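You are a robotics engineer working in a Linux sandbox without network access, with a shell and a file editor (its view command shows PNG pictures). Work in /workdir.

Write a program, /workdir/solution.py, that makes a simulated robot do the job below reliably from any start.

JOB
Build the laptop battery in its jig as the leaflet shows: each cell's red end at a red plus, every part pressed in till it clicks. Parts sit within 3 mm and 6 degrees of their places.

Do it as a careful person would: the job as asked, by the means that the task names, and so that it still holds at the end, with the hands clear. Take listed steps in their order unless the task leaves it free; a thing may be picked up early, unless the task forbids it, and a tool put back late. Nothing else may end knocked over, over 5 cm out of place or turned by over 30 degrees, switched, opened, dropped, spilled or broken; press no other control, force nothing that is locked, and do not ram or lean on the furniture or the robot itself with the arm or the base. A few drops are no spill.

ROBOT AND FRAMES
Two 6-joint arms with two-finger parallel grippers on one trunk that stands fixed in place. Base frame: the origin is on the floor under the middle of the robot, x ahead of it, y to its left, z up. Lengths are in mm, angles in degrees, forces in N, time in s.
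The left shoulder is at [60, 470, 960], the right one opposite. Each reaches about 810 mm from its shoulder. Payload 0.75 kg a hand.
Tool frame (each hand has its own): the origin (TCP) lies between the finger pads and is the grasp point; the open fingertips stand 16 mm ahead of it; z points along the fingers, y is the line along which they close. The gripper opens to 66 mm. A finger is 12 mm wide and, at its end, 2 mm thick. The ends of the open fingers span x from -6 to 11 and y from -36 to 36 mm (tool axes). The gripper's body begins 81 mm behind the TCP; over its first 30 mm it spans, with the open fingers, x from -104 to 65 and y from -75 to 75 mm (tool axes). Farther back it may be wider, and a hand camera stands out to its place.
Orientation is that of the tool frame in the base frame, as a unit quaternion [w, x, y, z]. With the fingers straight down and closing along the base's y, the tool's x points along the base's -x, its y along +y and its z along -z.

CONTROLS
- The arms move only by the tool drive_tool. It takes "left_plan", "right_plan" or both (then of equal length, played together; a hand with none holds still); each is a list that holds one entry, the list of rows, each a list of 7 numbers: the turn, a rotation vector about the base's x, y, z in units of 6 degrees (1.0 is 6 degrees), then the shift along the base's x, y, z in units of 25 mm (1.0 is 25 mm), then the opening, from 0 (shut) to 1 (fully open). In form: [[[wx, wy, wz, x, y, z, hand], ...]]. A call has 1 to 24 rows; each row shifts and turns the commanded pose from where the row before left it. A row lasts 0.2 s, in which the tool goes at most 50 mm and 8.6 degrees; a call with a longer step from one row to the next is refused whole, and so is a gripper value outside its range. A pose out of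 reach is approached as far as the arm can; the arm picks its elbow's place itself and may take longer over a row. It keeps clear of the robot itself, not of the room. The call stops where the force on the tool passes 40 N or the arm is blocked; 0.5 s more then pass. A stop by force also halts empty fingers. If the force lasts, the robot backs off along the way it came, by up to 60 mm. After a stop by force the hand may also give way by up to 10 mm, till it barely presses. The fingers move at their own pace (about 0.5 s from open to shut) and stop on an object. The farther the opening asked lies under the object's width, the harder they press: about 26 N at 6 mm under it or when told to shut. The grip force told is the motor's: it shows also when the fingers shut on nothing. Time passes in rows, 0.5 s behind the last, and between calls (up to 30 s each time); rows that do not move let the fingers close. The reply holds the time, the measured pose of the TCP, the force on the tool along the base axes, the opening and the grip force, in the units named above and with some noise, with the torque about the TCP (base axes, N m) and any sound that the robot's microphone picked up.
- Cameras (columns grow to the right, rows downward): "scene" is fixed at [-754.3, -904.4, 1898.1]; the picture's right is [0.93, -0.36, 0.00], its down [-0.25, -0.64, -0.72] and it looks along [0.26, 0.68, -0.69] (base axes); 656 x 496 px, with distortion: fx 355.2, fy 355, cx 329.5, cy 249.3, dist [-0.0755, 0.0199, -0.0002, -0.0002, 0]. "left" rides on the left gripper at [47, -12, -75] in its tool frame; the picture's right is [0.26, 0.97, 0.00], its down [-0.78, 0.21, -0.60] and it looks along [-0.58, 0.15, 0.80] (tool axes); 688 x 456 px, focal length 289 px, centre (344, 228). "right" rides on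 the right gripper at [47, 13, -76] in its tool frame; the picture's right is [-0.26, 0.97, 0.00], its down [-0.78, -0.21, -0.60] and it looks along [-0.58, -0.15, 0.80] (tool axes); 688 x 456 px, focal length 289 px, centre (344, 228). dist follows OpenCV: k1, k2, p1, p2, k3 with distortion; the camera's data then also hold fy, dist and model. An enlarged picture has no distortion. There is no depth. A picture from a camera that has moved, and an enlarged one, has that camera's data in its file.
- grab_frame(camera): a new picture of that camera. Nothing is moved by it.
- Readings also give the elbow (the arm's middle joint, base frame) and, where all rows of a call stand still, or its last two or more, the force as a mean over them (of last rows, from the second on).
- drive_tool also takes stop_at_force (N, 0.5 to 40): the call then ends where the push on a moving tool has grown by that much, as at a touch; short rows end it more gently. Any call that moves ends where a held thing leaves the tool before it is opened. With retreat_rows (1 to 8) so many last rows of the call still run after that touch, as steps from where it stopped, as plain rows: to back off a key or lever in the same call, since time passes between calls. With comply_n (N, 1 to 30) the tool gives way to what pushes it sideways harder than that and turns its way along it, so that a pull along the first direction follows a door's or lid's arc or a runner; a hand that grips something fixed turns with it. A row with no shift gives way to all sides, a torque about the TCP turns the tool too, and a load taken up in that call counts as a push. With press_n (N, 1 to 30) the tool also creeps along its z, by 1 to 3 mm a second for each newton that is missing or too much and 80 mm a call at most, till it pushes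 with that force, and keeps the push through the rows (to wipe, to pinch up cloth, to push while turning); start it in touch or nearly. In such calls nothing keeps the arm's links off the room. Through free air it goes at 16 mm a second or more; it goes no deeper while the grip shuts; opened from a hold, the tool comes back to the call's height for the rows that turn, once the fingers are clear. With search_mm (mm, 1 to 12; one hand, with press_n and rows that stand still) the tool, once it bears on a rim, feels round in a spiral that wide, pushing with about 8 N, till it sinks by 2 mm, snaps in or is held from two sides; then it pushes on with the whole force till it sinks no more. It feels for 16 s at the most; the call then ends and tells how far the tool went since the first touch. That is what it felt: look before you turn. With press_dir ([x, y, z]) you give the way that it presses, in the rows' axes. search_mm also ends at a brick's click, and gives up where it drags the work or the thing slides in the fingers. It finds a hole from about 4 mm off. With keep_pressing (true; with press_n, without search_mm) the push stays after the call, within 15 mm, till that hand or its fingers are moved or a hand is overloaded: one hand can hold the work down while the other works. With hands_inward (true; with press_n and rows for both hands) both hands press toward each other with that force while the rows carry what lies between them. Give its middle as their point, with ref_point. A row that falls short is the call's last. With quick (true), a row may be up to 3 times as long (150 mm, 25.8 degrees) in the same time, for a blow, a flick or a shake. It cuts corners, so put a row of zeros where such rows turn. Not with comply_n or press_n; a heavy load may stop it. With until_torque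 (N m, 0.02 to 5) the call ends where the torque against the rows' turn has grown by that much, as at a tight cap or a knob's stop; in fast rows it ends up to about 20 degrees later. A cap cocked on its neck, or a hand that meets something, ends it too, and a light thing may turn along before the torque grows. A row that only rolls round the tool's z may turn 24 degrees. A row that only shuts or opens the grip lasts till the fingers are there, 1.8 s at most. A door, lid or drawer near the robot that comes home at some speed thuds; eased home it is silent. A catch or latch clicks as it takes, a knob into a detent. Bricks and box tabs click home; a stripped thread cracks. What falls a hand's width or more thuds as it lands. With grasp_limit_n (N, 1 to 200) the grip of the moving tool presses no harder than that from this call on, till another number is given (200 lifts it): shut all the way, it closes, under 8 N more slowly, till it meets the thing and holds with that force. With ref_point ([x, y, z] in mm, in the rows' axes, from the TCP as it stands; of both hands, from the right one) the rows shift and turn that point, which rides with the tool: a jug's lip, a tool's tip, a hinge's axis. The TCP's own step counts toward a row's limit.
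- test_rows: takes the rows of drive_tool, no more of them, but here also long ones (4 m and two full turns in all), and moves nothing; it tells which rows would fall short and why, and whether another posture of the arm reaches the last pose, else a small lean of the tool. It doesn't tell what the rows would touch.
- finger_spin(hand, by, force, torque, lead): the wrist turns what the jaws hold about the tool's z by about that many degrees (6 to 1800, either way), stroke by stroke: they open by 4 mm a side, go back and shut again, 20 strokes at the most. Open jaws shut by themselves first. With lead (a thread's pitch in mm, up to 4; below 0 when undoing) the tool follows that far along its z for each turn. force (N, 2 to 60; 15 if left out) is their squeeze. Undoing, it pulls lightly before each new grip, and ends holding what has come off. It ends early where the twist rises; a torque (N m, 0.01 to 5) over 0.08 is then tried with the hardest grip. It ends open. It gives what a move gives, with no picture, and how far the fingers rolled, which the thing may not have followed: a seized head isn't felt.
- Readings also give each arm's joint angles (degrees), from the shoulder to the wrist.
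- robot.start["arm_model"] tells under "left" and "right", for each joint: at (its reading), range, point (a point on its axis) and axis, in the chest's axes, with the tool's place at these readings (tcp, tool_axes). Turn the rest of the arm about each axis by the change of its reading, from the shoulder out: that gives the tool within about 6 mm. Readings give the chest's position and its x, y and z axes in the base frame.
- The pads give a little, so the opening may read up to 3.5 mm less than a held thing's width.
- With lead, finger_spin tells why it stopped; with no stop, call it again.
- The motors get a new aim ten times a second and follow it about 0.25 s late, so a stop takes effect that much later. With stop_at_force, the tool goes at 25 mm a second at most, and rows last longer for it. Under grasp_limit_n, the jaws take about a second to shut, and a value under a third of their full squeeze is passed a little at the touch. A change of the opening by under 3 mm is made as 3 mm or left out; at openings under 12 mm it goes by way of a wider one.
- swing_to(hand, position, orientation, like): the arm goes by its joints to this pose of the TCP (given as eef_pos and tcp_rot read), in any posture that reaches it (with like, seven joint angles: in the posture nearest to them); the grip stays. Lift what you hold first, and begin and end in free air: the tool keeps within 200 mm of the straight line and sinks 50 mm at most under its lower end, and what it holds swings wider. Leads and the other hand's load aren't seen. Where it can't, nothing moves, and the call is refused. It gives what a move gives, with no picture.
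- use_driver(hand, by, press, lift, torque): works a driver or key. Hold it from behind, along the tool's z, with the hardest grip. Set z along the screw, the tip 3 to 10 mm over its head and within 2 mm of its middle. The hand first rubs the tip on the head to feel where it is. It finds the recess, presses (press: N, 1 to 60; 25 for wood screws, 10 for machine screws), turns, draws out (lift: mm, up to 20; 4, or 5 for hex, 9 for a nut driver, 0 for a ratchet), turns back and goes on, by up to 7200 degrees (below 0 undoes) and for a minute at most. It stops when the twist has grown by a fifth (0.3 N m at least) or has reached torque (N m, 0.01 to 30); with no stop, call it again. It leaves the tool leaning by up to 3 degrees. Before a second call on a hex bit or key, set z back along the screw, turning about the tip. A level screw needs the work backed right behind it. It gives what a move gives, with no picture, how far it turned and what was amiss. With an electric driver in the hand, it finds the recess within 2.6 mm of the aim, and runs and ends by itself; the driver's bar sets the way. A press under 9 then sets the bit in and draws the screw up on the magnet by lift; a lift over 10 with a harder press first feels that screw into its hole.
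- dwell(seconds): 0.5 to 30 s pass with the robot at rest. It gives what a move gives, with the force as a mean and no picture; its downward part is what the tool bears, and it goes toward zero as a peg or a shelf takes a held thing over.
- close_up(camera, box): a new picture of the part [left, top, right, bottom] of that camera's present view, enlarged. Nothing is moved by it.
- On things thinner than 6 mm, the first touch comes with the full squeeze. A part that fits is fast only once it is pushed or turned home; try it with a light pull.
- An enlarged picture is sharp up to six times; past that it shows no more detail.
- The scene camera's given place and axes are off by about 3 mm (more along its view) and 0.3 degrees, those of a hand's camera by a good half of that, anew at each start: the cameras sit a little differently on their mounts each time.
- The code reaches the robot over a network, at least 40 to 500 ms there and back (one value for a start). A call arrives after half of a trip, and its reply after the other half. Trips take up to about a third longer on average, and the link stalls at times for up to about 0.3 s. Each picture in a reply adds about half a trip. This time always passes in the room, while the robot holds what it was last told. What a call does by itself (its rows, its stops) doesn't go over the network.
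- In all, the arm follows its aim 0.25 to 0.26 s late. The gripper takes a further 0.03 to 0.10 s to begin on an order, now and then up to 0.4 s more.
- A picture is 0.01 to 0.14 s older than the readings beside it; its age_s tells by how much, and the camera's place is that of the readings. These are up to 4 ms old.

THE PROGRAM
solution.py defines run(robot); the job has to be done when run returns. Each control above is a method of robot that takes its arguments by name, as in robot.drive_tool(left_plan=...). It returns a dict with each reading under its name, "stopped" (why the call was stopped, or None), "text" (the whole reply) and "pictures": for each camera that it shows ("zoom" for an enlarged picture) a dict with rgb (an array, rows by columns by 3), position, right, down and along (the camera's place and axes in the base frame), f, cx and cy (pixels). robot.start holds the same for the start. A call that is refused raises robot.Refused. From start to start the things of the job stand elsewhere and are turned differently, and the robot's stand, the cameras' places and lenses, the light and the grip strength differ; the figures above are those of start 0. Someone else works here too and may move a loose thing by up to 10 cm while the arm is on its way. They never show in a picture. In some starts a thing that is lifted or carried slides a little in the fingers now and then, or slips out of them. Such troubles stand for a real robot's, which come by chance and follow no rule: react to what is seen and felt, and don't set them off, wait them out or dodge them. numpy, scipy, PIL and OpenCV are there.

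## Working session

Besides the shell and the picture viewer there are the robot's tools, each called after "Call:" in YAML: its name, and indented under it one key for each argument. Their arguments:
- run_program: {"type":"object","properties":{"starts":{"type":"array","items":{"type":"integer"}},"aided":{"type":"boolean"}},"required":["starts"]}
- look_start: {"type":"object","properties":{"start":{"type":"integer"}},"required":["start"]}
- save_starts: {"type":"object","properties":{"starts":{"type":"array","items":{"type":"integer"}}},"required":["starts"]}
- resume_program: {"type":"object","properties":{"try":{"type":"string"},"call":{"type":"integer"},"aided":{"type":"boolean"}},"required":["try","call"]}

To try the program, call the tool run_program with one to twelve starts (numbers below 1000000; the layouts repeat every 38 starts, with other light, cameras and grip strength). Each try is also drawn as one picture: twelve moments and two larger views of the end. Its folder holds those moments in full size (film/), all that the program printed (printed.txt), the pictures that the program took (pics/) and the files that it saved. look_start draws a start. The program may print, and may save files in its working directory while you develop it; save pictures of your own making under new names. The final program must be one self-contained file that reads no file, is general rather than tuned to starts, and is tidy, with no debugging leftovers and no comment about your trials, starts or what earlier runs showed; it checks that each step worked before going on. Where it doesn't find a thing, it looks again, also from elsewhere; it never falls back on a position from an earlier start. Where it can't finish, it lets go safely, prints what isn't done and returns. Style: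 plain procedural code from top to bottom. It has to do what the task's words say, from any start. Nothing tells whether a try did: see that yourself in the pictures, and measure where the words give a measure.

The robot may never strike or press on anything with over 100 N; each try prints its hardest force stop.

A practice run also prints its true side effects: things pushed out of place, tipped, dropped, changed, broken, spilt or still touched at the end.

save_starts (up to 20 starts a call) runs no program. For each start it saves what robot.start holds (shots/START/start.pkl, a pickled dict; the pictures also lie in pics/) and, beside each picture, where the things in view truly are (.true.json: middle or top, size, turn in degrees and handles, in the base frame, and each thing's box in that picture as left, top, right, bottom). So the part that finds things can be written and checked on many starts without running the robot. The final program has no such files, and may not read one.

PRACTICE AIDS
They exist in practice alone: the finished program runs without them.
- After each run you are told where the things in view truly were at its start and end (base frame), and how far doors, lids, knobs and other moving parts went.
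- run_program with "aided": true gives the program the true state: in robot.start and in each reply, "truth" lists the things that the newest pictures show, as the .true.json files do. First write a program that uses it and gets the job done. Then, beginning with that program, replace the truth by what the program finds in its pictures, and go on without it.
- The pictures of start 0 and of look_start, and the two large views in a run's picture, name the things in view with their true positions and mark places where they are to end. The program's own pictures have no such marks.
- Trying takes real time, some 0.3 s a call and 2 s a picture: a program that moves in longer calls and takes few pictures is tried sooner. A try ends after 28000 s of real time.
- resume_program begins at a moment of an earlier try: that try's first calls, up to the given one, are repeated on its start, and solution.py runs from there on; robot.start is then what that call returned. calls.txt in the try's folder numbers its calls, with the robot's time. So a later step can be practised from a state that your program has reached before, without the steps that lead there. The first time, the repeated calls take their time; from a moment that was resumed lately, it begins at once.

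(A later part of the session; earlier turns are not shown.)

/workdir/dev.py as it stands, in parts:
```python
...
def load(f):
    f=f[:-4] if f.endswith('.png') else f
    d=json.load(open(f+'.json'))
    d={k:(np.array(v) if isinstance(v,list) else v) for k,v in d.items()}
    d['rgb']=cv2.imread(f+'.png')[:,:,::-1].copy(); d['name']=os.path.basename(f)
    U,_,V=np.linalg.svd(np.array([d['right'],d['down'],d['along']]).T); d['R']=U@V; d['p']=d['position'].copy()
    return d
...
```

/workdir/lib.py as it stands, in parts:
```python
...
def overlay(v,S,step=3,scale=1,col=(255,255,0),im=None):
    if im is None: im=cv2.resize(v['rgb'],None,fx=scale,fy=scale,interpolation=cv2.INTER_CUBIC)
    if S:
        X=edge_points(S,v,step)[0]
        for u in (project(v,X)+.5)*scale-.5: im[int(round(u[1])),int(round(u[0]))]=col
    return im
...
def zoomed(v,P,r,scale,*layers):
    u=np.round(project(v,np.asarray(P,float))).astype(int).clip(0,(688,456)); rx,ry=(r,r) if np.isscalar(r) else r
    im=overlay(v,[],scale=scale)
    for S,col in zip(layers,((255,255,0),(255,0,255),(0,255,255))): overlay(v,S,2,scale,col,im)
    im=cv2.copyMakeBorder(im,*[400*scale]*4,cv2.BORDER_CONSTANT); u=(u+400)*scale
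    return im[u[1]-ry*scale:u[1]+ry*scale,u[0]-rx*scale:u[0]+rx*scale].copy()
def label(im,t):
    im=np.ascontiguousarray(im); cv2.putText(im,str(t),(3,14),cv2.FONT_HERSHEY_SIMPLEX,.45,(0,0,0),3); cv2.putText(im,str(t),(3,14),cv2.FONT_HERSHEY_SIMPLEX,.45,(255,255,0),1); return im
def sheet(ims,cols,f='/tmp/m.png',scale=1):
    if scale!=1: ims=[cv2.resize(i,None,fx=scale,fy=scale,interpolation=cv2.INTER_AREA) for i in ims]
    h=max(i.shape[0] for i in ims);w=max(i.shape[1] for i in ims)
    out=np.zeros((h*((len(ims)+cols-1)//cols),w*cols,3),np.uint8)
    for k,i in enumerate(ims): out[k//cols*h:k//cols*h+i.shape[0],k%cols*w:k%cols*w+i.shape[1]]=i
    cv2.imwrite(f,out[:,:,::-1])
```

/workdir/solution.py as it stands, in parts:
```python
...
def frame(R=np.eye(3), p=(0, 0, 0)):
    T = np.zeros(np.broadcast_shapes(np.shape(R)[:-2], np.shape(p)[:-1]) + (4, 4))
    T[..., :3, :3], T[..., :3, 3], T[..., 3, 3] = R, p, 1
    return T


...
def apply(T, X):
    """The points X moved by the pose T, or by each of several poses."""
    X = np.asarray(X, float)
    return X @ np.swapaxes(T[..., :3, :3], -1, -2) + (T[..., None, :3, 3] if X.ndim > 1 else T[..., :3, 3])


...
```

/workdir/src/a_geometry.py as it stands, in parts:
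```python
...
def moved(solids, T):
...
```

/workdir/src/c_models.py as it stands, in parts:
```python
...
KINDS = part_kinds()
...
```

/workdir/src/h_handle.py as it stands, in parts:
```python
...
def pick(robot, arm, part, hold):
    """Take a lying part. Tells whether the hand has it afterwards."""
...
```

```bash
cd /workdir && grep -v "  look \| jig " runs/020_start7/trace.txt | cut -c1-220 | head -150
```

```text
========= controller [22.  0. 12.] cpu 4.091858587
40    seen controller share 0.98 seen 372 sur 0.0 paint 0.93 [  5.66  88.98  -5.84 -68.11 -92.9    2.76] true [-68, -93, 2] 83.0/90
evidence 2.2197611
40 PLAN controller [-68.11 -92.9    2.76] 4.7 r w18 tip[2, -24, 0] a[1.0, 0.0, 0.0] | l w5 tip[0, 32, 1] a[0.0, -0.0, -1.0] @[106, -22, 65]
44    pick share 0.98 seen 604 sur 0.0 paint 0.95 last share 0.98 seen 234 sur 0.0 paint 0.92 [-68.13 -92.93   2.73] true [-68, -93, 2] 83.0/90
47        settle [ 0.09 -0.07  0.21  0.18 -0.08 -0.16]
51    held first_grasp share 0.99 seen 295 sur 0.9 paint 0.89 w 16.9 d [-0.13 -0.03  1.08] [-0.37 -0.57  0.3 ] at [-63.94 -91.39  31.86] true [-64, -91, 32] 82.0/90
51 PLAN controller [-63.94 -91.39  31.86] 4.0 r w18 tip[2, -25, 0] a[1.0, -0.0, 0.0] | l w5 tip[0, 32, 1] a[0.0, -0.0, -1.0] @[109, -25, 65]
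54    held first_grasp share 0.96 seen 356 sur 1.1 paint 0.80 w 16.9 d [ 0.15 -0.06  0.9 ] [-0.37 -0.56  0.44] at [108.16 -24.9   63.87] true [108, -25, 64] 120.0/41
59    offer share 0.59 seen 126 sur 2.6 paint 0.59 [-0.3   1.94  0.63 -0.97 -0.15 -0.74] [107.11 -25.5   63.82] true [108, -25, 64] 120.0/41
61    offer share 0.68 seen 151 sur 0.5 paint 0.37 [-0.28  0.9  -0.08 -0.38 -0.23 -0.35] [107.75 -25.19  63.9 ] true [108, -25, 64] 120.0/41
63        settle [-0.34 -0.2  -0.35 -1.01 -0.43  1.45]
65        settle [0.07 0.21 0.   0.48 0.15 0.26]
73    held first_grasp share 0.79 seen 121 sur 0.3 paint 0.45 w 4.0 d [-0.55  0.6  -0.1 ] [ 0.39  0.07 -0.47] at [108.93 -24.72  64.11] true [109, -25, 64] 121.0/41
73 PLAN controller [108.93 -24.72  64.11] 0.5 l w5 tip[0, 31, 1] a[0.0, 0.0, -1.0]
75    held first_grasp share 0.80 seen 125 sur 1.8 paint 0.36 w 4.0 d [-1.93 -0.85  0.34] [0.04 0.65 0.32] at [18.77  1.84 35.87] true [20, 1, 36] 89.0/0
75    shell share 0.86 seen 555 sur 0.1 [ 0.    0.    0.02 -0.   -0.01  0.02]
78        settle [-0.14  0.26  0.09  0.71  0.52  0.68]
80        settle [-0.15 -0.27  0.07 -0.11 -0.2   0.37]
81      lower 5.5 [-0.14 -0.26  0.03 -0.75 -0.38  6.15] F [0.3 0.3 4. ]
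82      lower 2.0 [-0.31 -0.37 -0.05 -0.74 -0.91  3.68] F [ 1.4 -0.5  3.1]
83      lower -1.5 [-0.29 -0.43 -0.06 -0.34 -0.64  2.48] F [-0.9  0.5  6.8]
84      push 5.0 tip [22.25 30.18 15.27] F [-1.   2.5  9.3]
85      push 9.5 tip [22.28 30.12 15.18] F [ 1.3 -0.7 12.5]
86      push 14.0 tip [22.37 30.12 15.18] F [ 1.   0.5 14.7]
87      push 18.5 tip [22.41 30.12 15.04] F [-0.7  2.2 19.5]
95        settle [-0.27 -0.12  0.15  0.2   0.21  1.09]
96      touch [22.   -0.   21.02] tip [21.31  0.97 24.86] F [-5.7  8.1  6.7]
97      push 5.0 tip [22.57  0.78 24.89] F [-5.6  7.1  9.7]
98      push 9.5 tip [22.67  0.82 24.77] F [-5.5  8.6 13. ]
99      push 14.0 tip [22.76  0.74 24.77] F [-5.5  8.1 17.3]
100      push 18.5 tip [22.67  0.58 24.8 ] F [-3.3  4.2 19.4]
101      push 23.0 tip [22.35  0.47 24.66] F [-5.9  9.2 21.6]
102      push 27.5 tip [22.09  0.52 24.66] F [-3.   4.1 24. ]
103      push 32.0 tip [22.56  0.48 24.58] F [-3.1  3.9 28.9]
press False
108    seen controller share 0.70 seen 365 sur 3.6 paint 0.70 [ 0.21 -0.06  1.36 22.62 -1.93 13.76] true [22, -2, 16] 90.0/4
========= connector [37.   0.  11.5] cpu 15.252773237
116    seen connector share 0.99 seen 97 sur 0.0 paint 0.93 [ -18.17   88.55   18.71  -79.4  -366.85   -1.99] true [-79, -367, -3] -67.0/90
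evidence 0.0
116 PLAN connector [ -79.4  -366.85   -1.99] 4.2 r w17 tip[1, 0, 0] a[1.0, -0.3, 0.0] | l w31 tip[0, 0, 1] a[0.0, 0.0, -1.0] @[117, -32, 65]
121    pick share 0.99 seen 160 sur 0.1 paint 0.95 last share 1.00 seen 63 sur 0.0 paint 0.85 [ -79.39 -366.86   -2.03] true [-79, -367, -3] -67.0/90
124        settle [-0.21  0.47  0.04 -1.45 -1.01 -1.15]
126        settle [-0.24 -0.21 -0.21  0.18 -0.29 -0.36]
130    held first_grasp share 0.93 seen 71 sur 0.9 paint 0.76 w 15.8 d [-1.09 -1.04 -0.12] [-0.07 -0.14  0.39] at [ -79.07 -366.05   27.66] true [-79, -366, 28] -66.0/90
130 PLAN connector [ -79.07 -366.05   27.66] 4.0 r w17 tip[1, -1, 0] a[1.0, -0.2, -0.0] | l w31 tip[0, 0, 1] a[0.0, 0.0, -1.0] @[117, -32, 65]
134    held first_grasp share 0.76 seen 70 sur 0.5 paint 0.33 w 15.8 d [-0.17  1.96  0.28] [0.   0.06 0.04] at [116.1  -32.56  64.99] true [116, -33, 65] 16.0/136
139    offer share 0.97 seen 40 sur 0.6 paint 0.37 [ 0.04 -0.04 -0.87 -0.47  0.39 -0.42] [115.91 -33.27  65.07] true [116, -33, 65] 16.0/136
141    offer share 0.90 seen 48 sur 0.9 paint 0.41 [ 0.06  0.13 -1.08 -0.23  0.4  -0.77] [115.83 -33.35  64.66] true [116, -33, 65] 16.0/136
143   !! refused [ -36.84   46.64   70.17  -54.87   42.54 -114.81]
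144        settle [-0.21 -0.34 -0.49 -1.16 -4.95 -2.24]
146   !! refused [ -36.46   46.03   70.84  -54.65   42.7  -115.19]
147        settle [ 0.09 -0.06  0.18 -2.1  -2.09  0.  ]
149   !! refused [ -36.23   46.12   70.69  -54.73   42.99 -114.94]
150        settle [ 0.09 -0.15 -0.5  -2.24 -2.11 -0.53]
152   !! refused [ -36.05   46.07   70.75  -54.81   42.97 -115.04]
153        settle [-0.03  0.13 -0.3  -4.26 -3.74  0.31]
154   !! refused [ -36.35   47.73   69.    -54.65   42.65 -115.48]
161    held first_grasp share 0.81 seen 73 sur 1.4 paint 0.55 w 29.9 d [1.12 1.72 0.36] [-0.5   0.13  0.11] at [117.28 -33.45  64.59] true [117, -34, 65] 16.0/136
161 PLAN connector [117.28 -33.45  64.59] 0.0 l w31 tip[0, 0, 1] a[0.0, 0.0, -1.0]
164    held first_grasp share 0.99 seen 71 sur 0.3 paint 0.72 w 29.9 d [-0.13 -1.14  0.44] [-0.14 -0.09  0.13] at [34.57 -4.88 30.64] true [35, -5, 30] -91.0/178
164    shell share 0.82 seen 1316 sur 0.0 [-0.   -0.    0.    0.   -0.06  0.01]
167        settle [-0.08 -0.12 -0.02  0.49  0.42  1.07]
169        settle [-0.    0.01 -0.03  0.06 -0.24  0.57]
170      lower 3.5 [ 0.14  0.15 -0.09 -1.09 -0.36  5.3 ] F [-3.9  5.6  6.3]
171      lower 1.0 [ 0.09  0.02 -0.16 -0.63 -0.58  4.87] F [ 1.6 -0.4  6.6]
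172      lower -1.5 [ 0.06  0.05 -0.16 -0.89 -0.49  0.05] F [ 1.6 -0.8  3.6]
173      push 5.0 tip [36.66 -0.57 12.36] F [ 0.2 -0.7  8.4]
174      push 9.5 tip [36.66 -0.57 12.36] F [-3.9  4.7 11. ]
175      push 14.0 tip [36.74 -0.54 12.24] F [-5.4  7.1 15. ]
176      push 18.5 tip [36.65 -0.56 12.18] F [-3.7  6.  17. ]
184        settle [-0.01  0.11  0.27  1.    0.63  1.46]
186        settle [ 0.03 -0.14 -0.38 -0.93 -1.09 -0.03]
188        settle [-0.23 -0.01  0.19 -0.24  0.05 -0.02]
189      touch [37.   -0.06 20.01] tip [35.93 -0.3  19.95] F [ 0.8 -0.7  2.2]
190      push 5.0 tip [35.9  -0.47 19.87] F [-5.4  8.   6.7]
191      push 9.5 tip [35.99 -0.47 19.87] F [-0.3 -0.7  9.9]
192      push 14.0 tip [36.01 -0.48 19.76] F [-1.4  2.2 13.7]
193      push 18.5 tip [36.11 -0.43 19.73] F [-3.9  3.6 17.8]
194      push 23.0 tip [36.1  -0.42 19.64] F [-4.3  6.  19.7]
195      push 27.5 tip [36.1  -0.42 19.64] F [-4.7  7.  22.5]
196      push 32.0 tip [36.23 -0.54 19.57] F [ 4.6 -5.1 27.6]
press False
201    seen connector share 0.97 seen 95 sur 0.2 paint 0.82 [-0.29  0.17 -0.29 36.51 -0.26 11.31] true [36, -1, 11] -90.0/180
========= plate [ -4.5 -35.5  12. ] cpu 22.232237453
209    seen plate share 0.90 seen 253 sur 0.1 paint 0.70 [   1.81   -1.35  -90.04  -39.54 -174.78    9.61] true [-40, -175, 9] -90.0/0
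evidence inf
209 PLAN plate [ -39.54 -174.78    9.61] 0.1 r w4 tip[0, 10, -1] a[0.0, -0.0, -1.0]
212    pick share 0.93 seen 413 sur 0.1 paint 0.72 last share 0.95 seen 150 sur 0.1 paint 0.62 [ -39.68 -174.77    9.61] true [-40, -175, 9] -90.0/0
215        settle [-0.17  0.06  0.04 -0.71 -1.03 -0.9 ]
217        settle [ 0.29 -0.14  0.15  0.82  0.78  0.54]
219        settle [ 0.05 -0.28 -0.06  0.33  0.25  0.24]
223    held first_grasp share 0.89 seen 74 sur 0.5 paint 0.26 w 3.2 d [-0.78 -1.14 -0.05] [-0.42  0.02 -0.3 ] at [ -39.23 -174.62   40.42] true [-39, -175, 40] -90.0/0
223 PLAN plate [ -39.23 -174.62   40.42] 0.0 r w4 tip[0, 10, -1] a[-0.0, 0.0, -1.0]
226    held first_grasp share 0.93 seen 76 sur 0.2 paint 0.00 w 3.2 d [-0.31 -0.49  0.21] [-0.26 -0.12 -0.21] at [ -4.64 -34.62  35.86] true [-5, -35, 36] 90.0/1
226    shell share 0.86 seen 1156 sur 0.3 [ 0.   -0.01 -0.07 -0.07 -0.08  0.04]
229        settle [-0.06 -0.17  0.24  0.6  -0.19  1.28]
231        settle [ 0.15  0.22 -0.19 -0.68  0.4  -0.28]
233        settle [-0.   -0.23 -0.21  0.23  0.08 -0.04]
234      lower 5.5 [ 0.1  -0.26 -0.24  0.32 -0.21  6.19] F [1.6 1.5 3.1]
235      lower 2.0 [ 0.12 -0.21 -0.15  0.09 -0.1   2.29] F [-1.1  1.5  3.2]
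236      lower -1.5 [ 0.17 -0.16 -0.23  0.08  0.02  1.39] F [-4.  -4.4  6.7]
237      push 5.0 tip [-14.56 -35.16  11.93] F [-3.1 -4.6  9.1]
238      push 9.5 tip [-14.52 -35.22  11.81] F [-0.3  0.3 10.5]
239   !! ['heard: snap'] None right [-14.63 -35.3   11.05] [ 2.4  4.4 14.4]
239      push 14.0 tip [-14.63 -35.3   11.05] F [ 2.4  4.4 14.4]
245    seen plate share 0.92 seen 230 sur 0.4 paint 0.52 [  0.24   0.19  89.98  -4.52 -35.65  12.9 ] true [-5, -36, 12] 90.0/0
========= plate [-4.5 35.5 12. ] cpu 28.481464836
250    seen plate share 0.82 seen 238 sur 0.0 paint 0.64 [   1.16   -0.16   90.15  -40.18 -225.05    9.38] true [-40, -225, 9] -90.0/0
evidence inf
250 PLAN plate [ -40.18 -225.05    9.38] 0.3 r w4 tip[0, -11, 1] a[0.0, 0.3, -1.0]
253    pick share 0.79 seen 373 sur 1.2 paint 0.72 last share 0.86 seen 139 sur 0.1 paint 0.69 [ -40.05 -225.32    9.33] true [-40, -225, 9] -90.0/0
256        settle [ 0.04  0.34  0.16 -0.7   0.25 -0.15]
260    held first_grasp share 0.88 seen 137 sur 0.6 paint 0.63 w 3.2 d [-0.86  0.37 -0.21] [ 0.55 -0.06 -0.18] at [ -39.45 -224.53   40.2 ] true [-39, -224, 40] -90.0/1
260 PLAN plate [ -39.45 -224.53   40.2 ] 0.1 r w4 tip[0, -10, 0] a[-0.0, 0.3, -1.0]
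264    held first_grasp share 0.84 seen 140 sur 2.0 paint 0.54 w 3.2 d [-0.65  0.88  0.33] [ 1.42  0.06 -0.12] at [-2.78 35.65 38.42] true [-4, 35, 38] 90.0/2
264    shell share 0.78 seen 1242 sur 0.1 [-0.01  0.    0.05 -0.04 -0.1   0.02]
267        settle [ 0.32 -0.08  0.17  0.36  0.05  1.95]
269        settle [-0.07 -0.04  0.05  0.47  0.29  0.4 ]
271        settle [-0.14  0.08 -0.19 -0.32 -0.67 -1.67]
273        settle [ 0.02  0.04 -0.    0.07  0.33  0.4 ]
274      lower 5.5 [-0.17 -0.04 -0.09  0.48 -0.26  5.63] F [ 0.  -0.3  3. ]
275      lower 2.0 [-0.19 -0.07 -0.09  0.62 -0.31  2.01] F [-1.8 -3.9  3.4]
276      lower -1.5 [-0.09 -0.19 -0.11  1.21  0.03  1.4 ] F [-4.3 -6.8  6. ]
277      push 5.0 tip [-14.05  35.56  13.19] F [-3.9 -8.3  7.7]
278      push 9.5 tip [-14.04  35.66  13.06] F [ 0.8  3.9 10.2]
279   !! ['heard: snap'] None right [-14.55  35.52  12.16] [-4.2 -6.9 12.1]
279      push 14.0 tip [-14.55  35.52  12.16] F [-4.2 -6.9 12.1]
285    seen plate share 0.95 seen 183 sur 0.5 paint 0.67 [ -1.25  -0.97 -90.17  -4.51  35.41  12.14] true [-5, 35, 12] 90.0/0
========= cell [  6.5 -71.   12. ] cpu 34.537255651
294    seen cell share 0.97 seen 186 sur 0.0 paint 0.83 [ -1.51  -0.43  32.77 -98.77 144.15   8.77] true [-99, 144, 9] -58.0/179
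evidence inf
294 PLAN cell [-98.77 144.15   8.77] 2.1 l w18 tip[0, 0, -1] a[-0.2, -0.3, -0.9]
298    pick share 0.88 seen 303 sur 0.5 paint 0.88 last share 0.85 seen 117 sur 1.1 paint 0.82 [-98.67 144.24   9.22] true [-99, 144, 9] -58.0/179
301        settle [ 0.34  0.16  0.19 -0.94  0.11 -1.31]
303        settle [-0.29  0.21  0.05  0.26  0.65  0.59]
307    held first_grasp share 0.95 seen 125 sur 2.5 paint 0.82 w 16.9 d [0.14 0.03 0.52] [-1.2   0.06  0.67] at [-97.5  142.92  37.03] true [-98, 143, 37] -58.0/179
307 PLAN cell [-97.5  142.92  37.03] 1.3 l w18 tip[0, 1, 0] a[-0.2, -0.3, -0.9]
310    held first_grasp share 0.90 seen 121 sur 1.4 paint 0.79 w 16.9 d [0.09 0.36 0.31] [-1.   -0.07  0.4 ] at [  5.56 -70.84  45.92] true [5, -71, 46] -89.0/164
310    shell share 0.78 seen 354 sur 0.1 [-0.    0.   -0.1   0.05 -0.07  0.01]
313        settle [-0.09 -0.02  0.17  0.23  0.1   1.24]
315        settle [-0.12 -0.23 -0.05  0.13  0.35  0.1 ]
316      lower 13.0 [ 0.27  0.06 -0.44 -1.76  0.83 11.45] F [-1.7  2.3  2. ]
317      lower 8.0 [ 0.31  0.06 -0.47 -1.91  0.67  6.67] F [-1.6  3.4  1.8]
318      lower 3.0 [ 0.08 -0.05 -0.48 -1.19 -0.09  3.  ] F [-2.7  4.2  3.9]
325        settle [-0.15 -0.16  0.21  0.87 -0.13  2.16]
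327        settle [-0.16 -0.11 -0.05 -0.12  0.08  0.14]
328      touch [  4.1  -71.08  20.71] tip [  2.35 -75.33  21.76] F [-3.2  6.2  4.2]
329      push 5.0 tip [  2.26 -75.75  21.36] F [-4.8 10.   8.9]
330      push 9.5 tip [  2.33 -76.14  21.1 ] F [ 4.4 -5.9 12.7]
```

```bash
cd /workdir && grep -v "  look \| jig \|  settle " runs/020_start7/trace.txt | cut -c1-200 | awk '$1+0>=328 || /^=====/' | grep -v "held\|shell share" | head -150
```

```text
========= controller [22.  0. 12.] cpu 4.091858587
========= connector [37.   0.  11.5] cpu 15.252773237
========= plate [ -4.5 -35.5  12. ] cpu 22.232237453
========= plate [-4.5 35.5 12. ] cpu 28.481464836
========= cell [  6.5 -71.   12. ] cpu 34.537255651
328      touch [  4.1  -71.08  20.71] tip [  2.35 -75.33  21.76] F [-3.2  6.2  4.2]
329      push 5.0 tip [  2.26 -75.75  21.36] F [-4.8 10.   8.9]
330      push 9.5 tip [  2.33 -76.14  21.1 ] F [ 4.4 -5.9 12.7]
331      push 14.0 tip [  0.43 -76.26  20.74] F [ 3.2 -5.4 15.9]
332      push 18.5 tip [ -3.18 -74.4   12.9 ] F [-3.   3.9 12.5]
333      push 23.0 tip [ -3.1  -74.47  12.91] F [ 3.1 -5.2 16.9]
334      push 27.5 tip [ -3.13 -74.47  12.83] F [-1.6  0.6 19. ]
335      push 32.0 tip [ -3.05 -74.45  12.82] F [-1.4  1.9 20.2]
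340    seen cell share 0.91 seen 176 sur 1.0 paint 0.84 [ -1.04 -15.    -0.08   7.11 -70.1   12.57] true [7, -71, 12] -90.0/176
========= cell [ 6.5  0.  12. ] cpu 42.501742076
346    seen cell share 0.92 seen 215 sur 0.0 paint 0.83 [ -1.7    0.03   0.06  -0.11 180.8    8.7 ] true [0, 180, 9] -90.0/0
346 PLAN cell [ -0.11 180.8    8.7 ] 1.9 l w18 tip[0, -13, -1] a[0.0, -0.0, -1.0]
350    pick share 0.89 seen 318 sur 0.1 paint 0.86 last share 0.88 seen 104 sur 0.2 paint 0.82 [ -0.05 180.8    8.93] true [0, 180, 9] -90.0/0
357 PLAN cell [  0.71 179.6   39.93] 1.9 l w18 tip[0, -12, -1] a[-0.0, 0.0, -1.0]
366      lower 14.0 [-0.02  0.04 -0.04 -0.92  0.04 13.39] F [ 1.5 -1.   1.9]
367      lower 10.0 [ 0.02  0.11 -0.05 -1.16  0.1   9.1 ] F [ 0.6 -0.5  3.2]
368      lower 6.0 [-0.02  0.06 -0.07 -0.72 -0.11  5.78] F [ 2.3 -0.9  2.9]
376      touch [ 4.24 -0.13 20.7 ] tip [ 3.9  -0.44 21.42] F [ 1.1 -1.7  3.4]
377      push 5.0 tip [ 3.6  -0.05 20.69] F [-0.5  2.2  5.6]
378      push 9.5 tip [ 3.59 -0.05 20.59] F [-0.1  0.6 10.2]
379   !! ['heard: snap'] None left [ 3.34  0.12 20.54] [-1.1  3.6 12.7]
379      push 14.0 tip [ 3.34  0.12 20.54] F [-1.1  3.6 12.7]
384    seen cell share 0.94 seen 156 sur 0.2 paint 0.69 [ -0.62 -15.    -0.26   6.62   0.38  12.15] true [7, 0, 12] -90.0/2
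========= cell [ 6.5 71.  12. ] cpu 51.381505813
389    seen cell share 0.94 seen 198 sur 0.0 paint 0.88 [ -0.67   0.01  -0.17  49.95 180.59   8.36] true [50, 180, 9] -90.0/0
389 PLAN cell [ 49.95 180.59   8.36] 1.4 l w18 tip[0, 0, -1] a[0.0, -0.0, -1.0]
392    pick share 0.94 seen 300 sur 0.0 paint 0.91 last share 0.88 seen 112 sur 0.4 paint 0.83 [ 50.05 180.49   8.53] true [50, 180, 9] -90.0/0
401 PLAN cell [ 51.45 182.67  37.19] 1.2 l w18 tip[0, -1, -1] a[-0.0, -0.0, -1.0]
409      lower 13.0 [ 0.    0.02 -0.44 -0.81 -0.23 13.07] F [-0.1 -0.2  2.4]
410      lower 8.0 [-0.05  0.03 -0.46 -1.15 -0.15  7.66] F [ 0.7 -0.4  2.4]
411      lower 3.0 [-0.07  0.01 -0.57 -1.06 -0.41  2.39] F [ 1.4 -0.6  1.9]
419      touch [ 6.73 70.91 21.01] tip [ 6.74 70.74 21.28] F [ 2.  -1.   4.1]
420      push 5.0 tip [ 6.74 70.83 21.18] F [-2.1  3.6  7.2]
421      push 9.5 tip [ 6.74 70.83 21.18] F [-1.   2.9 10.5]
422   !! ['heard: snap'] None left [ 6.74 70.85 21.06] [-2.8  3.4 13.4]
422      push 14.0 tip [ 6.74 70.85 21.06] F [-2.8  3.4 13.4]
427    seen cell share 0.94 seen 171 sur 0.8 paint 0.69 [-1.35  0.    0.09  6.56 71.18 12.84] true [7, 71, 12] -90.0/0
========= cell [-15.5 -71.   12. ] cpu 60.446068508
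432    seen cell share 0.96 seen 204 sur 0.0 paint 0.92 [  -0.02    1.61 -180.      0.01  269.36    8.61] true [0, 270, 9] 90.0/0
432 PLAN cell [  0.01 269.36   8.61] 2.0 l w18 tip[0, 20, -1] a[0.0, -0.0, -1.0]
435    pick share 0.91 seen 296 sur 0.1 paint 0.92 last share 1.00 seen 92 sur 0.3 paint 0.83 [  0.09 269.42   8.54] true [0, 270, 9] 90.0/0
444 PLAN cell [  1.07 269.79  38.07] 1.8 l w18 tip[0, 20, -1] a[0.0, -0.0, -1.0]
454      lower 13.7 [ 0.05 -0.05 -0.15 -0.66  0.28 13.84] F [ 1.2 -1.5  1.1]
455      lower 9.3 [ 0.01 -0.05 -0.09 -0.56  0.12  9.55] F [ 0.8 -1.2  1.3]
456      lower 5.0 [ 0.02 -0.04 -0.11 -0.7   0.05  4.67] F [ 0.9 -0.3  2.9]
466      touch [-15.54 -71.12  20.99] tip [-16.12 -71.27  21.5 ] F [ 1.8 -1.   3.4]
467      push 5.0 tip [-16.58 -71.25  21.4 ] F [-0.8  1.2  7.3]
468      push 9.5 tip [-15.95 -71.43  21.26] F [ 3.5 -5.  11.7]
469   !! ['heard: snap'] None left [-16.06 -71.54  21.23] [ 3.9 -6.5 15.7]
469      push 14.0 tip [-16.06 -71.54  21.23] F [ 3.9 -6.5 15.7]
474    seen cell share 0.90 seen 168 sur 0.7 paint 0.66 [ -0.88  -0.    -0.53 -15.61 -70.35  12.55] true [-16, -71, 12] -90.0/18
========= cell [-15.5   0.   12. ] cpu 69.537064419
480    seen cell share 0.90 seen 216 sur 0.0 paint 0.87 [ -1.58   0.02   0.16  50.1  270.81   8.5 ] true [50, 270, 9] -90.0/0
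480 PLAN cell [ 50.1  270.81   8.5 ] 1.7 l w18 tip[0, 0, -1] a[0.0, -0.0, -1.0]
484    pick share 0.87 seen 330 sur 0.2 paint 0.88 last share 0.84 seen 111 sur 0.3 paint 0.83 [ 50.18 270.81   8.8 ] true [50, 270, 9] -90.0/0
491 PLAN cell [ 51.09 269.95  40.06] 1.5 l w18 tip[0, 1, -2] a[-0.0, -0.0, -1.0]
504      lower 13.3 [-0.04  0.11 -0.16 -0.57 -0.42 12.74] F [ 1.3 -1.5  2.3]
505      lower 8.7 [-0.05  0.17 -0.19 -0.63 -0.22  8.06] F [ 1.2 -1.   2.8]
506      lower 4.0 [-0.1   0.15 -0.21 -0.88 -0.32  4.03] F [-0.2 -1.5  2.5]
516      touch [-15.58  -0.12  21.01] tip [-17.36  -0.31  21.42] F [ 0.7 -1.2  4. ]
517   !! ['heard: snap'] None left [-17.36  -0.1   21.44] [-2.5  4.8  9.9]
517      push 5.0 tip [-17.36  -0.1   21.44] F [-2.5  4.8  9.9]
522    seen cell share 0.96 seen 153 sur 4.1 paint 0.68 [  0.91  -0.     0.02 -15.84   0.32  14.92] true [-16, 0, 12] -90.0/22
========= cell [-15.5  71.   12. ] cpu 78.313875571
528    seen cell share 0.93 seen 205 sur 0.0 paint 0.86 [ -1.68  -0.01  -0.07 -82.93 305.68   8.86] true [-83, 305, 9] -90.0/0
528 PLAN cell [-82.93 305.68   8.86] 1.7 l w18 tip[0, 0, -1] a[0.0, -0.0, -1.0]
531    pick share 0.89 seen 321 sur 0.1 paint 0.90 last share 0.84 seen 116 sur 0.2 paint 0.89 [-82.83 305.67   9.12] true [-83, 305, 9] -90.0/0
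540 PLAN cell [-78.43 302.73  41.62] 1.6 l w18 tip[0, 1, -2] a[-0.0, -0.0, -1.0]
549      lower 13.3 [-0.05  0.14 -0.04 -0.76 -0.68 12.83] F [ 1.3 -1.2  2.8]
550      lower 8.7 [-0.06  0.22 -0.18 -1.15 -0.23  7.54] F [ 1.8 -0.8  3.1]
551      lower 4.0 [-0.11  0.19 -0.13 -1.05 -0.65  3.37] F [ 1.4 -0.8  2.1]
552   !! ['heard: snap'] None left [-17.84  70.4   13.54] [0.06 0.46 2.63]
559      touch [-15.76  70.74  21.02] tip [-16.38  70.89  21.67] F [ 0.9 -1.   2.2]
560      push 5.0 tip [-16.35  70.87  21.56] F [0.1 0.7 7.2]
561      push 9.5 tip [-16.26  70.88  21.47] F [ 1.9  0.6 11. ]
562      push 14.0 tip [-16.26  70.88  21.47] F [-1.8  3.3 13.7]
563      push 18.5 tip [-16.15  70.82  21.35] F [ 1.9 -1.3 18.5]
564      push 23.0 tip [-16.23  70.85  21.38] F [-2.5  4.2 19.6]
565      push 27.5 tip [-16.13  70.86  21.31] F [ 3.5 -2.8 23.7]
566      push 32.0 tip [-16.13  70.73  21.21] F [-1.7  2.4 26.2]
571    seen cell share 0.92 seen 172 sur 0.7 paint 0.61 [ -1.04  -0.     0.04 -15.82  70.9   13.01] true [-16, 70, 12] -90.0/10
========= lid [ 0.   0.  18.5] cpu 87.018433936
576    seen lid share 0.98 seen 593 sur 0.0 paint 0.94 [ -0.35   0.06 169.84 124.07  14.24   6.64] true [124, 14, 7] -100.0/0
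576 PLAN lid [124.07  14.24   6.64] 0.4 l w56 tip[0, 29, -3] a[0.0, -0.3, -1.0]
580    pick share 0.99 seen 782 sur 0.0 paint 0.93 last share 1.00 seen 218 sur 0.2 paint 0.76 [124.06  14.3    6.63] true [124, 14, 7] -100.0/0
589 PLAN lid [124.01  14.69  36.45] 0.0 l w56 tip[0, 29, -3] a[0.0, -0.3, -1.0]
602      lower 6.2 [-0.33 -0.27 -0.01  0.57 -1.08 10.92] F [-0.3  1.3 11.1]
603      lower 2.3 [-0.41 -0.39 -0.04  0.87 -1.32 10.77] F [-1.8  5.  15.3]
604      lower -1.5 [-0.53 -0.45 -0.25  1.   -1.56 10.63] F [-3.8  8.3 20.1]
616      lower 6.2 [-0.06  0.19 -0.46 -2.35 -1.04  8.53] F [-0.2  2.2  7.3]
617      lower 2.3 [-0.12  0.1  -0.58 -2.33 -1.36  8.39] F [-1.8  3.4 12.4]
618      lower -1.5 [-0.16  0.08 -0.59 -2.16 -1.37  8.22] F [-3.8  6.3 16.9]
630      lower 6.2 [-0.15  0.07 -0.31 -0.15 -0.39  9.68] F [-3.7  3.   7.9]
631      lower 2.3 [-0.35 -0.08 -0.37 -0.18 -1.74  9.04] F [-5.1  5.5 12.5]
632      lower -1.5 [-0.43 -0.14 -0.41 -0.09 -2.06  9.  ] F [-4.2  6.7 15.9]
644      lower 6.2 [-0.1  -0.18 -0.34 -1.07 -2.17  8.84] F [-0.3  2.7 10.4]
645      lower 2.3 [-0.06 -0.22 -0.31 -0.95 -2.16  8.84] F [-1.2  3.6 11.9]
646      lower -1.5 [-0.1  -0.26 -0.3  -0.76 -2.27  8.76] F [-3.2  6.8 17. ]
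658      lower 6.2 [-0.41  0.06 -0.1   0.49 -2.42  9.73] F [-0.4  0.6  6.9]
659      lower 2.3 [-0.38 -0.06 -0.22  0.43 -2.6   9.44] F [-5.1  7.4 12.7]
660      lower -1.5 [-0.39 -0.06 -0.27  0.49 -2.58  9.35] F [-3.4  6.3 16.2]
666      lower 6.2 [-0.08  0.07 -0.07 -1.94  0.02  8.61] F [-1.9  2.6  6.3]
667      lower 2.3 [-0.22 -0.03 -0.21 -1.85 -0.51  8.5 ] F [-4.9  6.2 10.9]
668      lower -1.5 [-0.4  -0.12 -0.25 -1.71 -1.45  8.22] F [-5.7  7.7 13.6]
```

View /workdir/runs/020_start7/film.png

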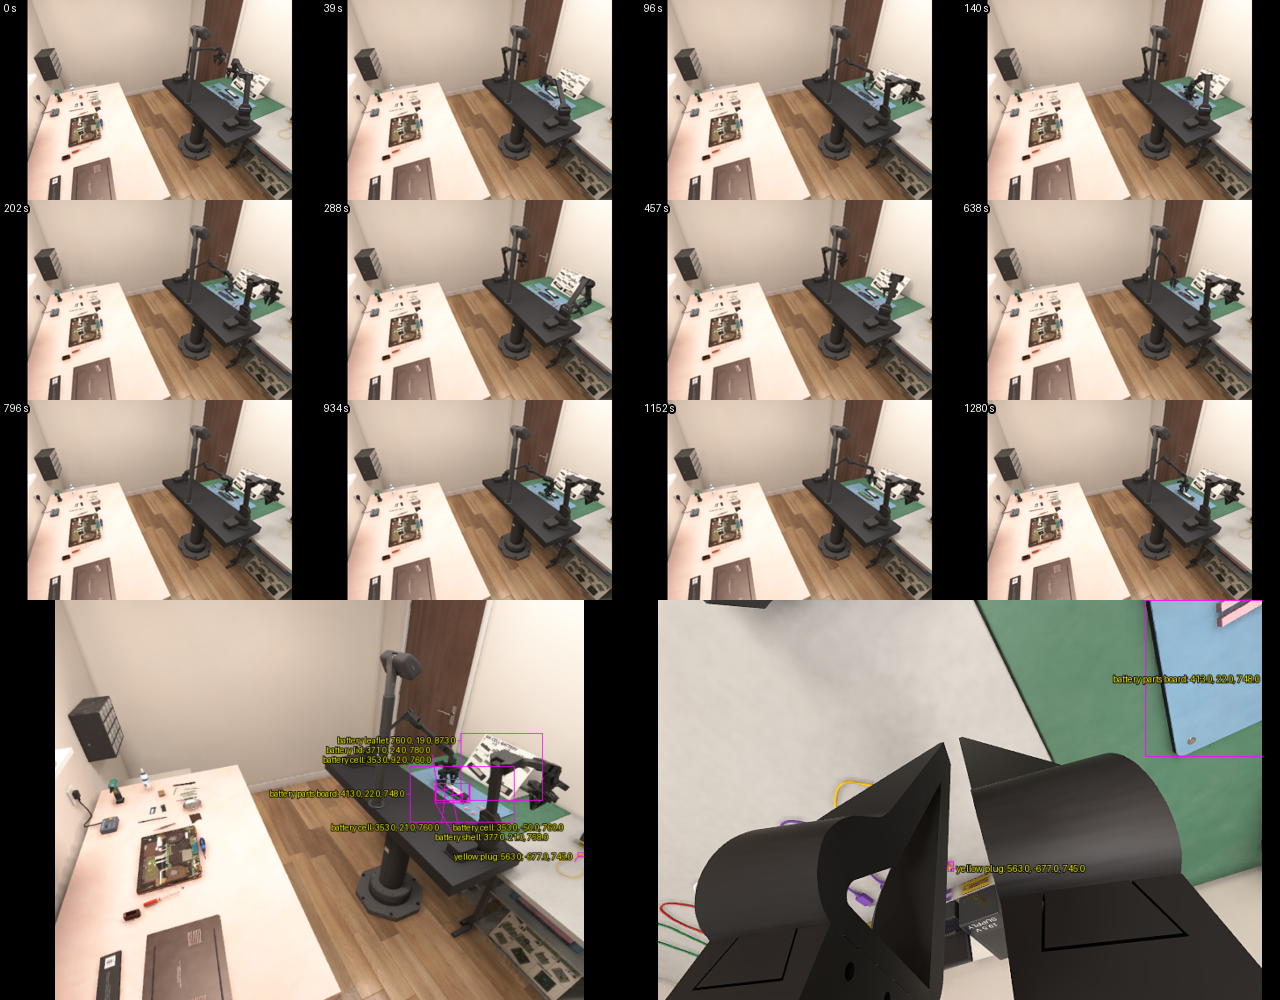

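```bash
cd /workdir
cat >> lib.py <<'E'
def load_log(run):
    f=open(glob.glob(f'/workdir/runs/{run}*/log.pkl')[0],'rb'); L=[]
    while True:
        try: L.append(pickle.load(f))
        except EOFError: return L
def show_log(run,pick,r=(150,110),scale=1,cols=4,draw=True):
    ims=[]
    for tag,n,h,v in load_log(run):
        if pick(tag,n,v):
            S=moved(KINDS[v['kind']]['solids'],v['P']) if draw and 'P' in v else []
            ims.append(label(zoomed(v,v['P'][:3,3],r,scale,S) if r else overlay(v,S,scale=scale),f"{n} {tag} {h} {v.get('kind','')}"))
    sheet(ims,cols)
E
python -c "
from lib import *
show_log('020',lambda t,n,v:n in(59,73,75,108,116,201,580,592,593,594,595) or 590<n<600,r=None,cols=2)"; ls -la --time-style=full-iso runs/020_start7 | head
```

```text
total 63748
drwxr-xr-x  4 agent agent     4096 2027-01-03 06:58:26.715545310 +0000 .
drwxr-xr-x 30 agent agent     4096 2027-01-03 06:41:01.135501209 +0000 ..
-rw-r--r--  1 agent agent    14720 1970-01-01 00:00:00.000000000 +0000 calls.txt
drwxr-xr-x  2 agent agent     4096 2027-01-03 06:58:26.651545307 +0000 film
-rw-r--r--  1 agent agent  1144004 1970-01-01 00:00:00.000000000 +0000 film.png
-rw-r--r--  1 agent agent 63962049 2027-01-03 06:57:49.855543755 +0000 log.pkl
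drwxr-xr-x  2 agent agent    12288 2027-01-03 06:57:49.415969853 +0000 pics
-rw-r--r--  1 agent agent        0 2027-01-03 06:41:01.647278001 +0000 printed.txt
-rw-r--r--  1 agent agent    76860 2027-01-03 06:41:01.140095268 +0000 solution.py
```

View /tmp/m.png

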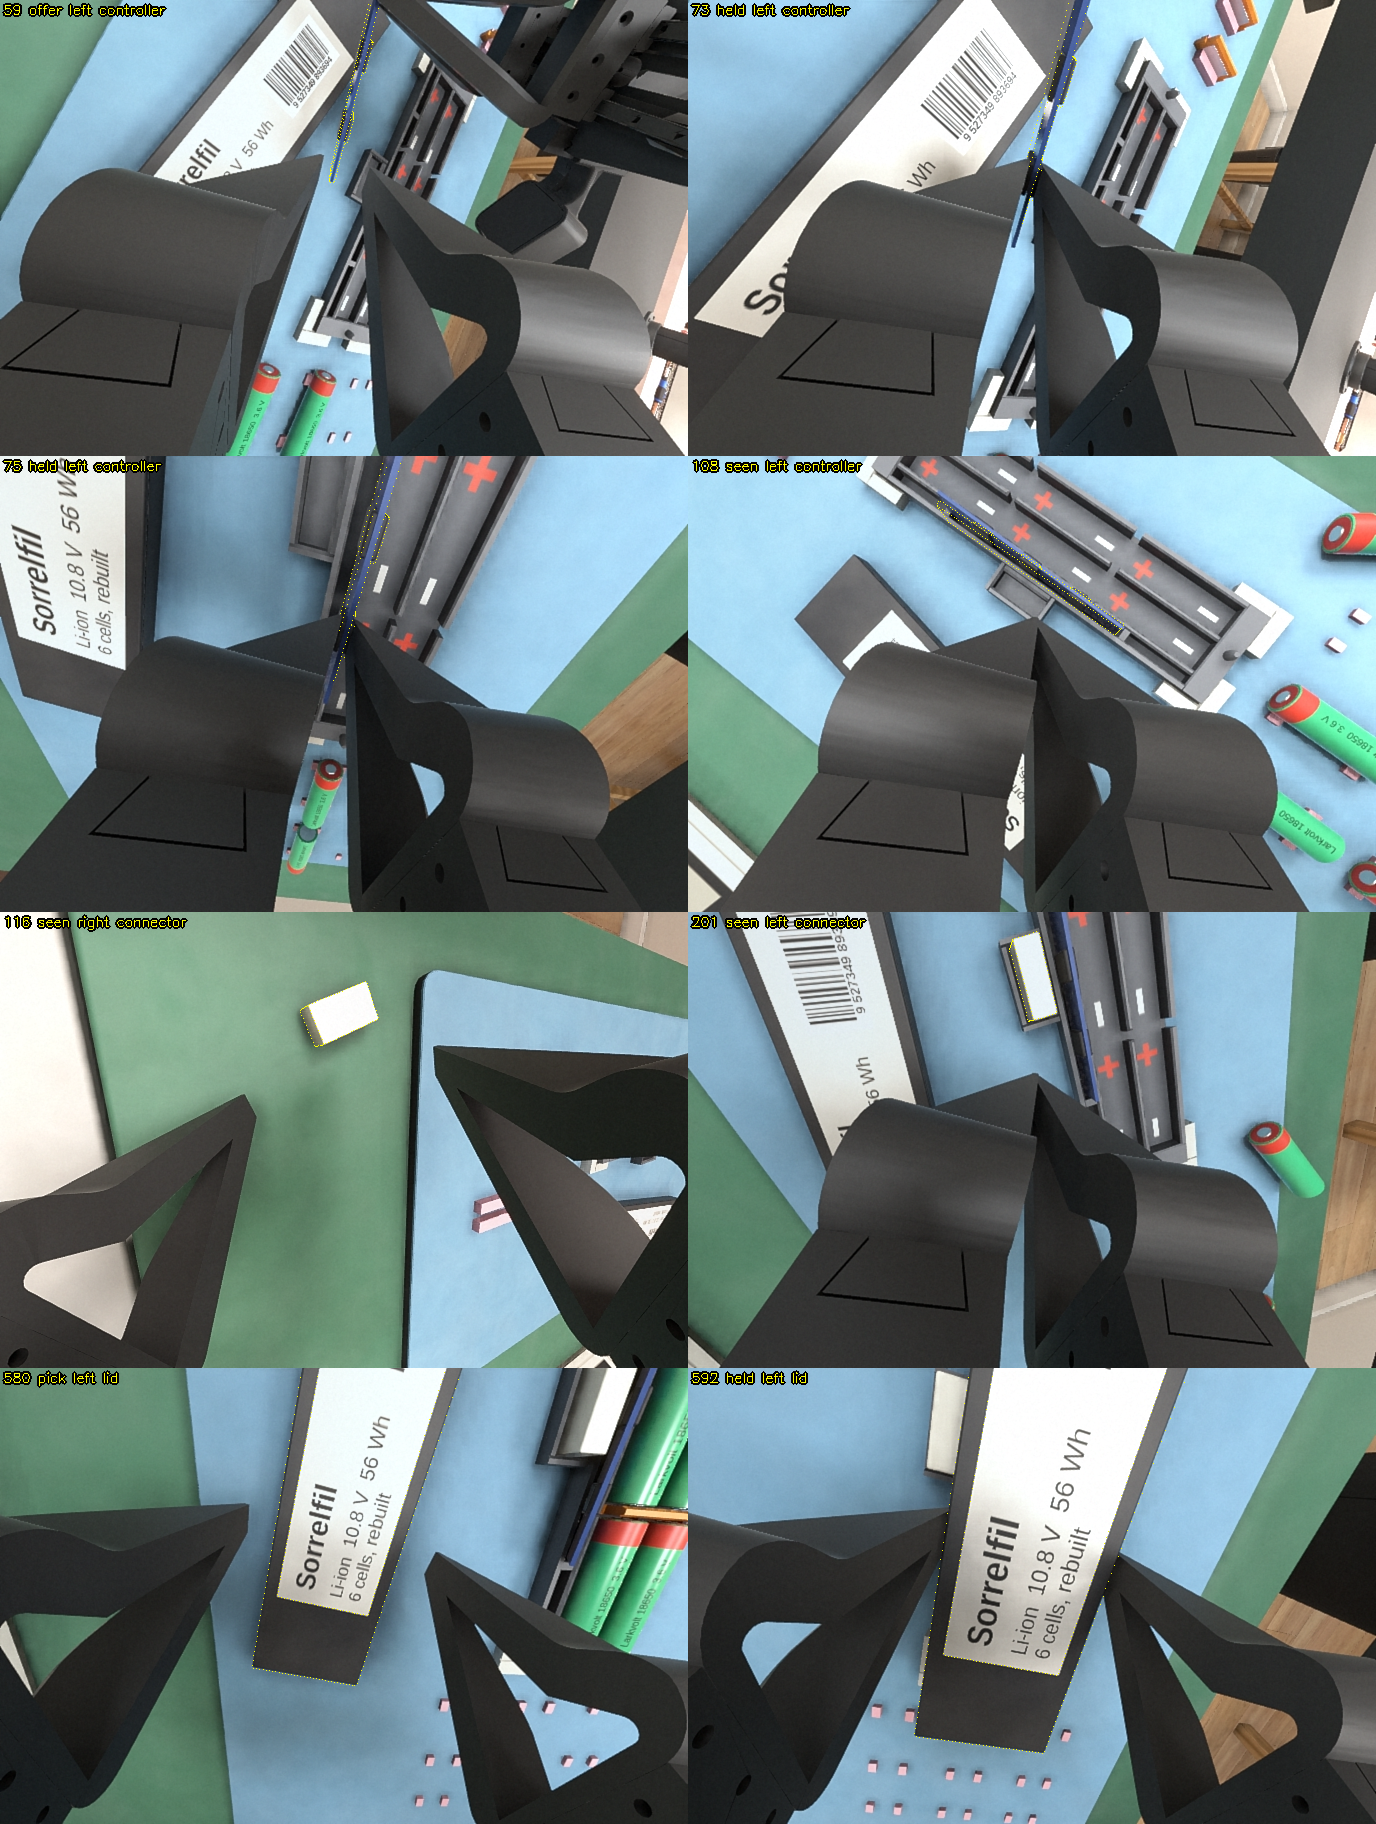

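```bash
cd /workdir && python - <<'E'
import re,collections
L=[l.split() for l in open('runs/020_start7/calls.txt') if re.match(r'\d+ ',l)]
T=collections.defaultdict(list);p=0
for l in L: T[l[3]].append(float(l[1])-p);p=float(l[1])
import numpy as np
for k,v in T.items(): print(k,len(v),round(sum(v)),np.percentile(v,[10,50,90]).round(1))
from lib import *
G=load_log('020'); ims=[]
for tag,n,h,v in G:
    if n in(54,73,75,108,201,580,245,384):
        P=v['P'] if v['kind']=='controller' else frame(p=(22,-2,15))
        ims.append(label(zoomed(v,apply(P,(0,-5 if n!=73 else 10,0)),(55,55),6,moved(KINDS['controller']['solids'],P) if n in (54,) else []),n))
sheet(ims[:6],3,scale=.75)
E
ls -ld --time-style=full-iso runs/017*/solution.py runs/017*/log.pkl; du -sh runs; df -h /workdir | tail -1
```

```text
drive_tool 262 917 [1.8 2.3 5.8]
grab_frame 106 38 [0.3 0.4 0.4]
swing_to 296 325 [1.  1.1 1.2]
-rw-r--r-- 1 agent agent 35311096 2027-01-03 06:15:27.487436523 +0000 runs/017_start14/log.pkl
-rw-r--r-- 1 agent agent    37984 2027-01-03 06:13:01.660281711 +0000 runs/017_start14/solution.py
-rw-r--r-- 1 agent agent 35310851 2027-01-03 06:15:01.691435435 +0000 runs/017_start6/log.pkl
-rw-r--r-- 1 agent agent    37984 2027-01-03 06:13:01.525450625 +0000 runs/017_start6/solution.py
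-rw-r--r-- 1 agent agent 35310842 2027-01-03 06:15:10.467435805 +0000 runs/017_start9/log.pkl
-rw-r--r-- 1 agent agent    37984 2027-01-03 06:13:02.189241600 +0000 runs/017_start9/solution.py
738M	runs
/dev/vda        252G  2.3G   79G   3% /
```

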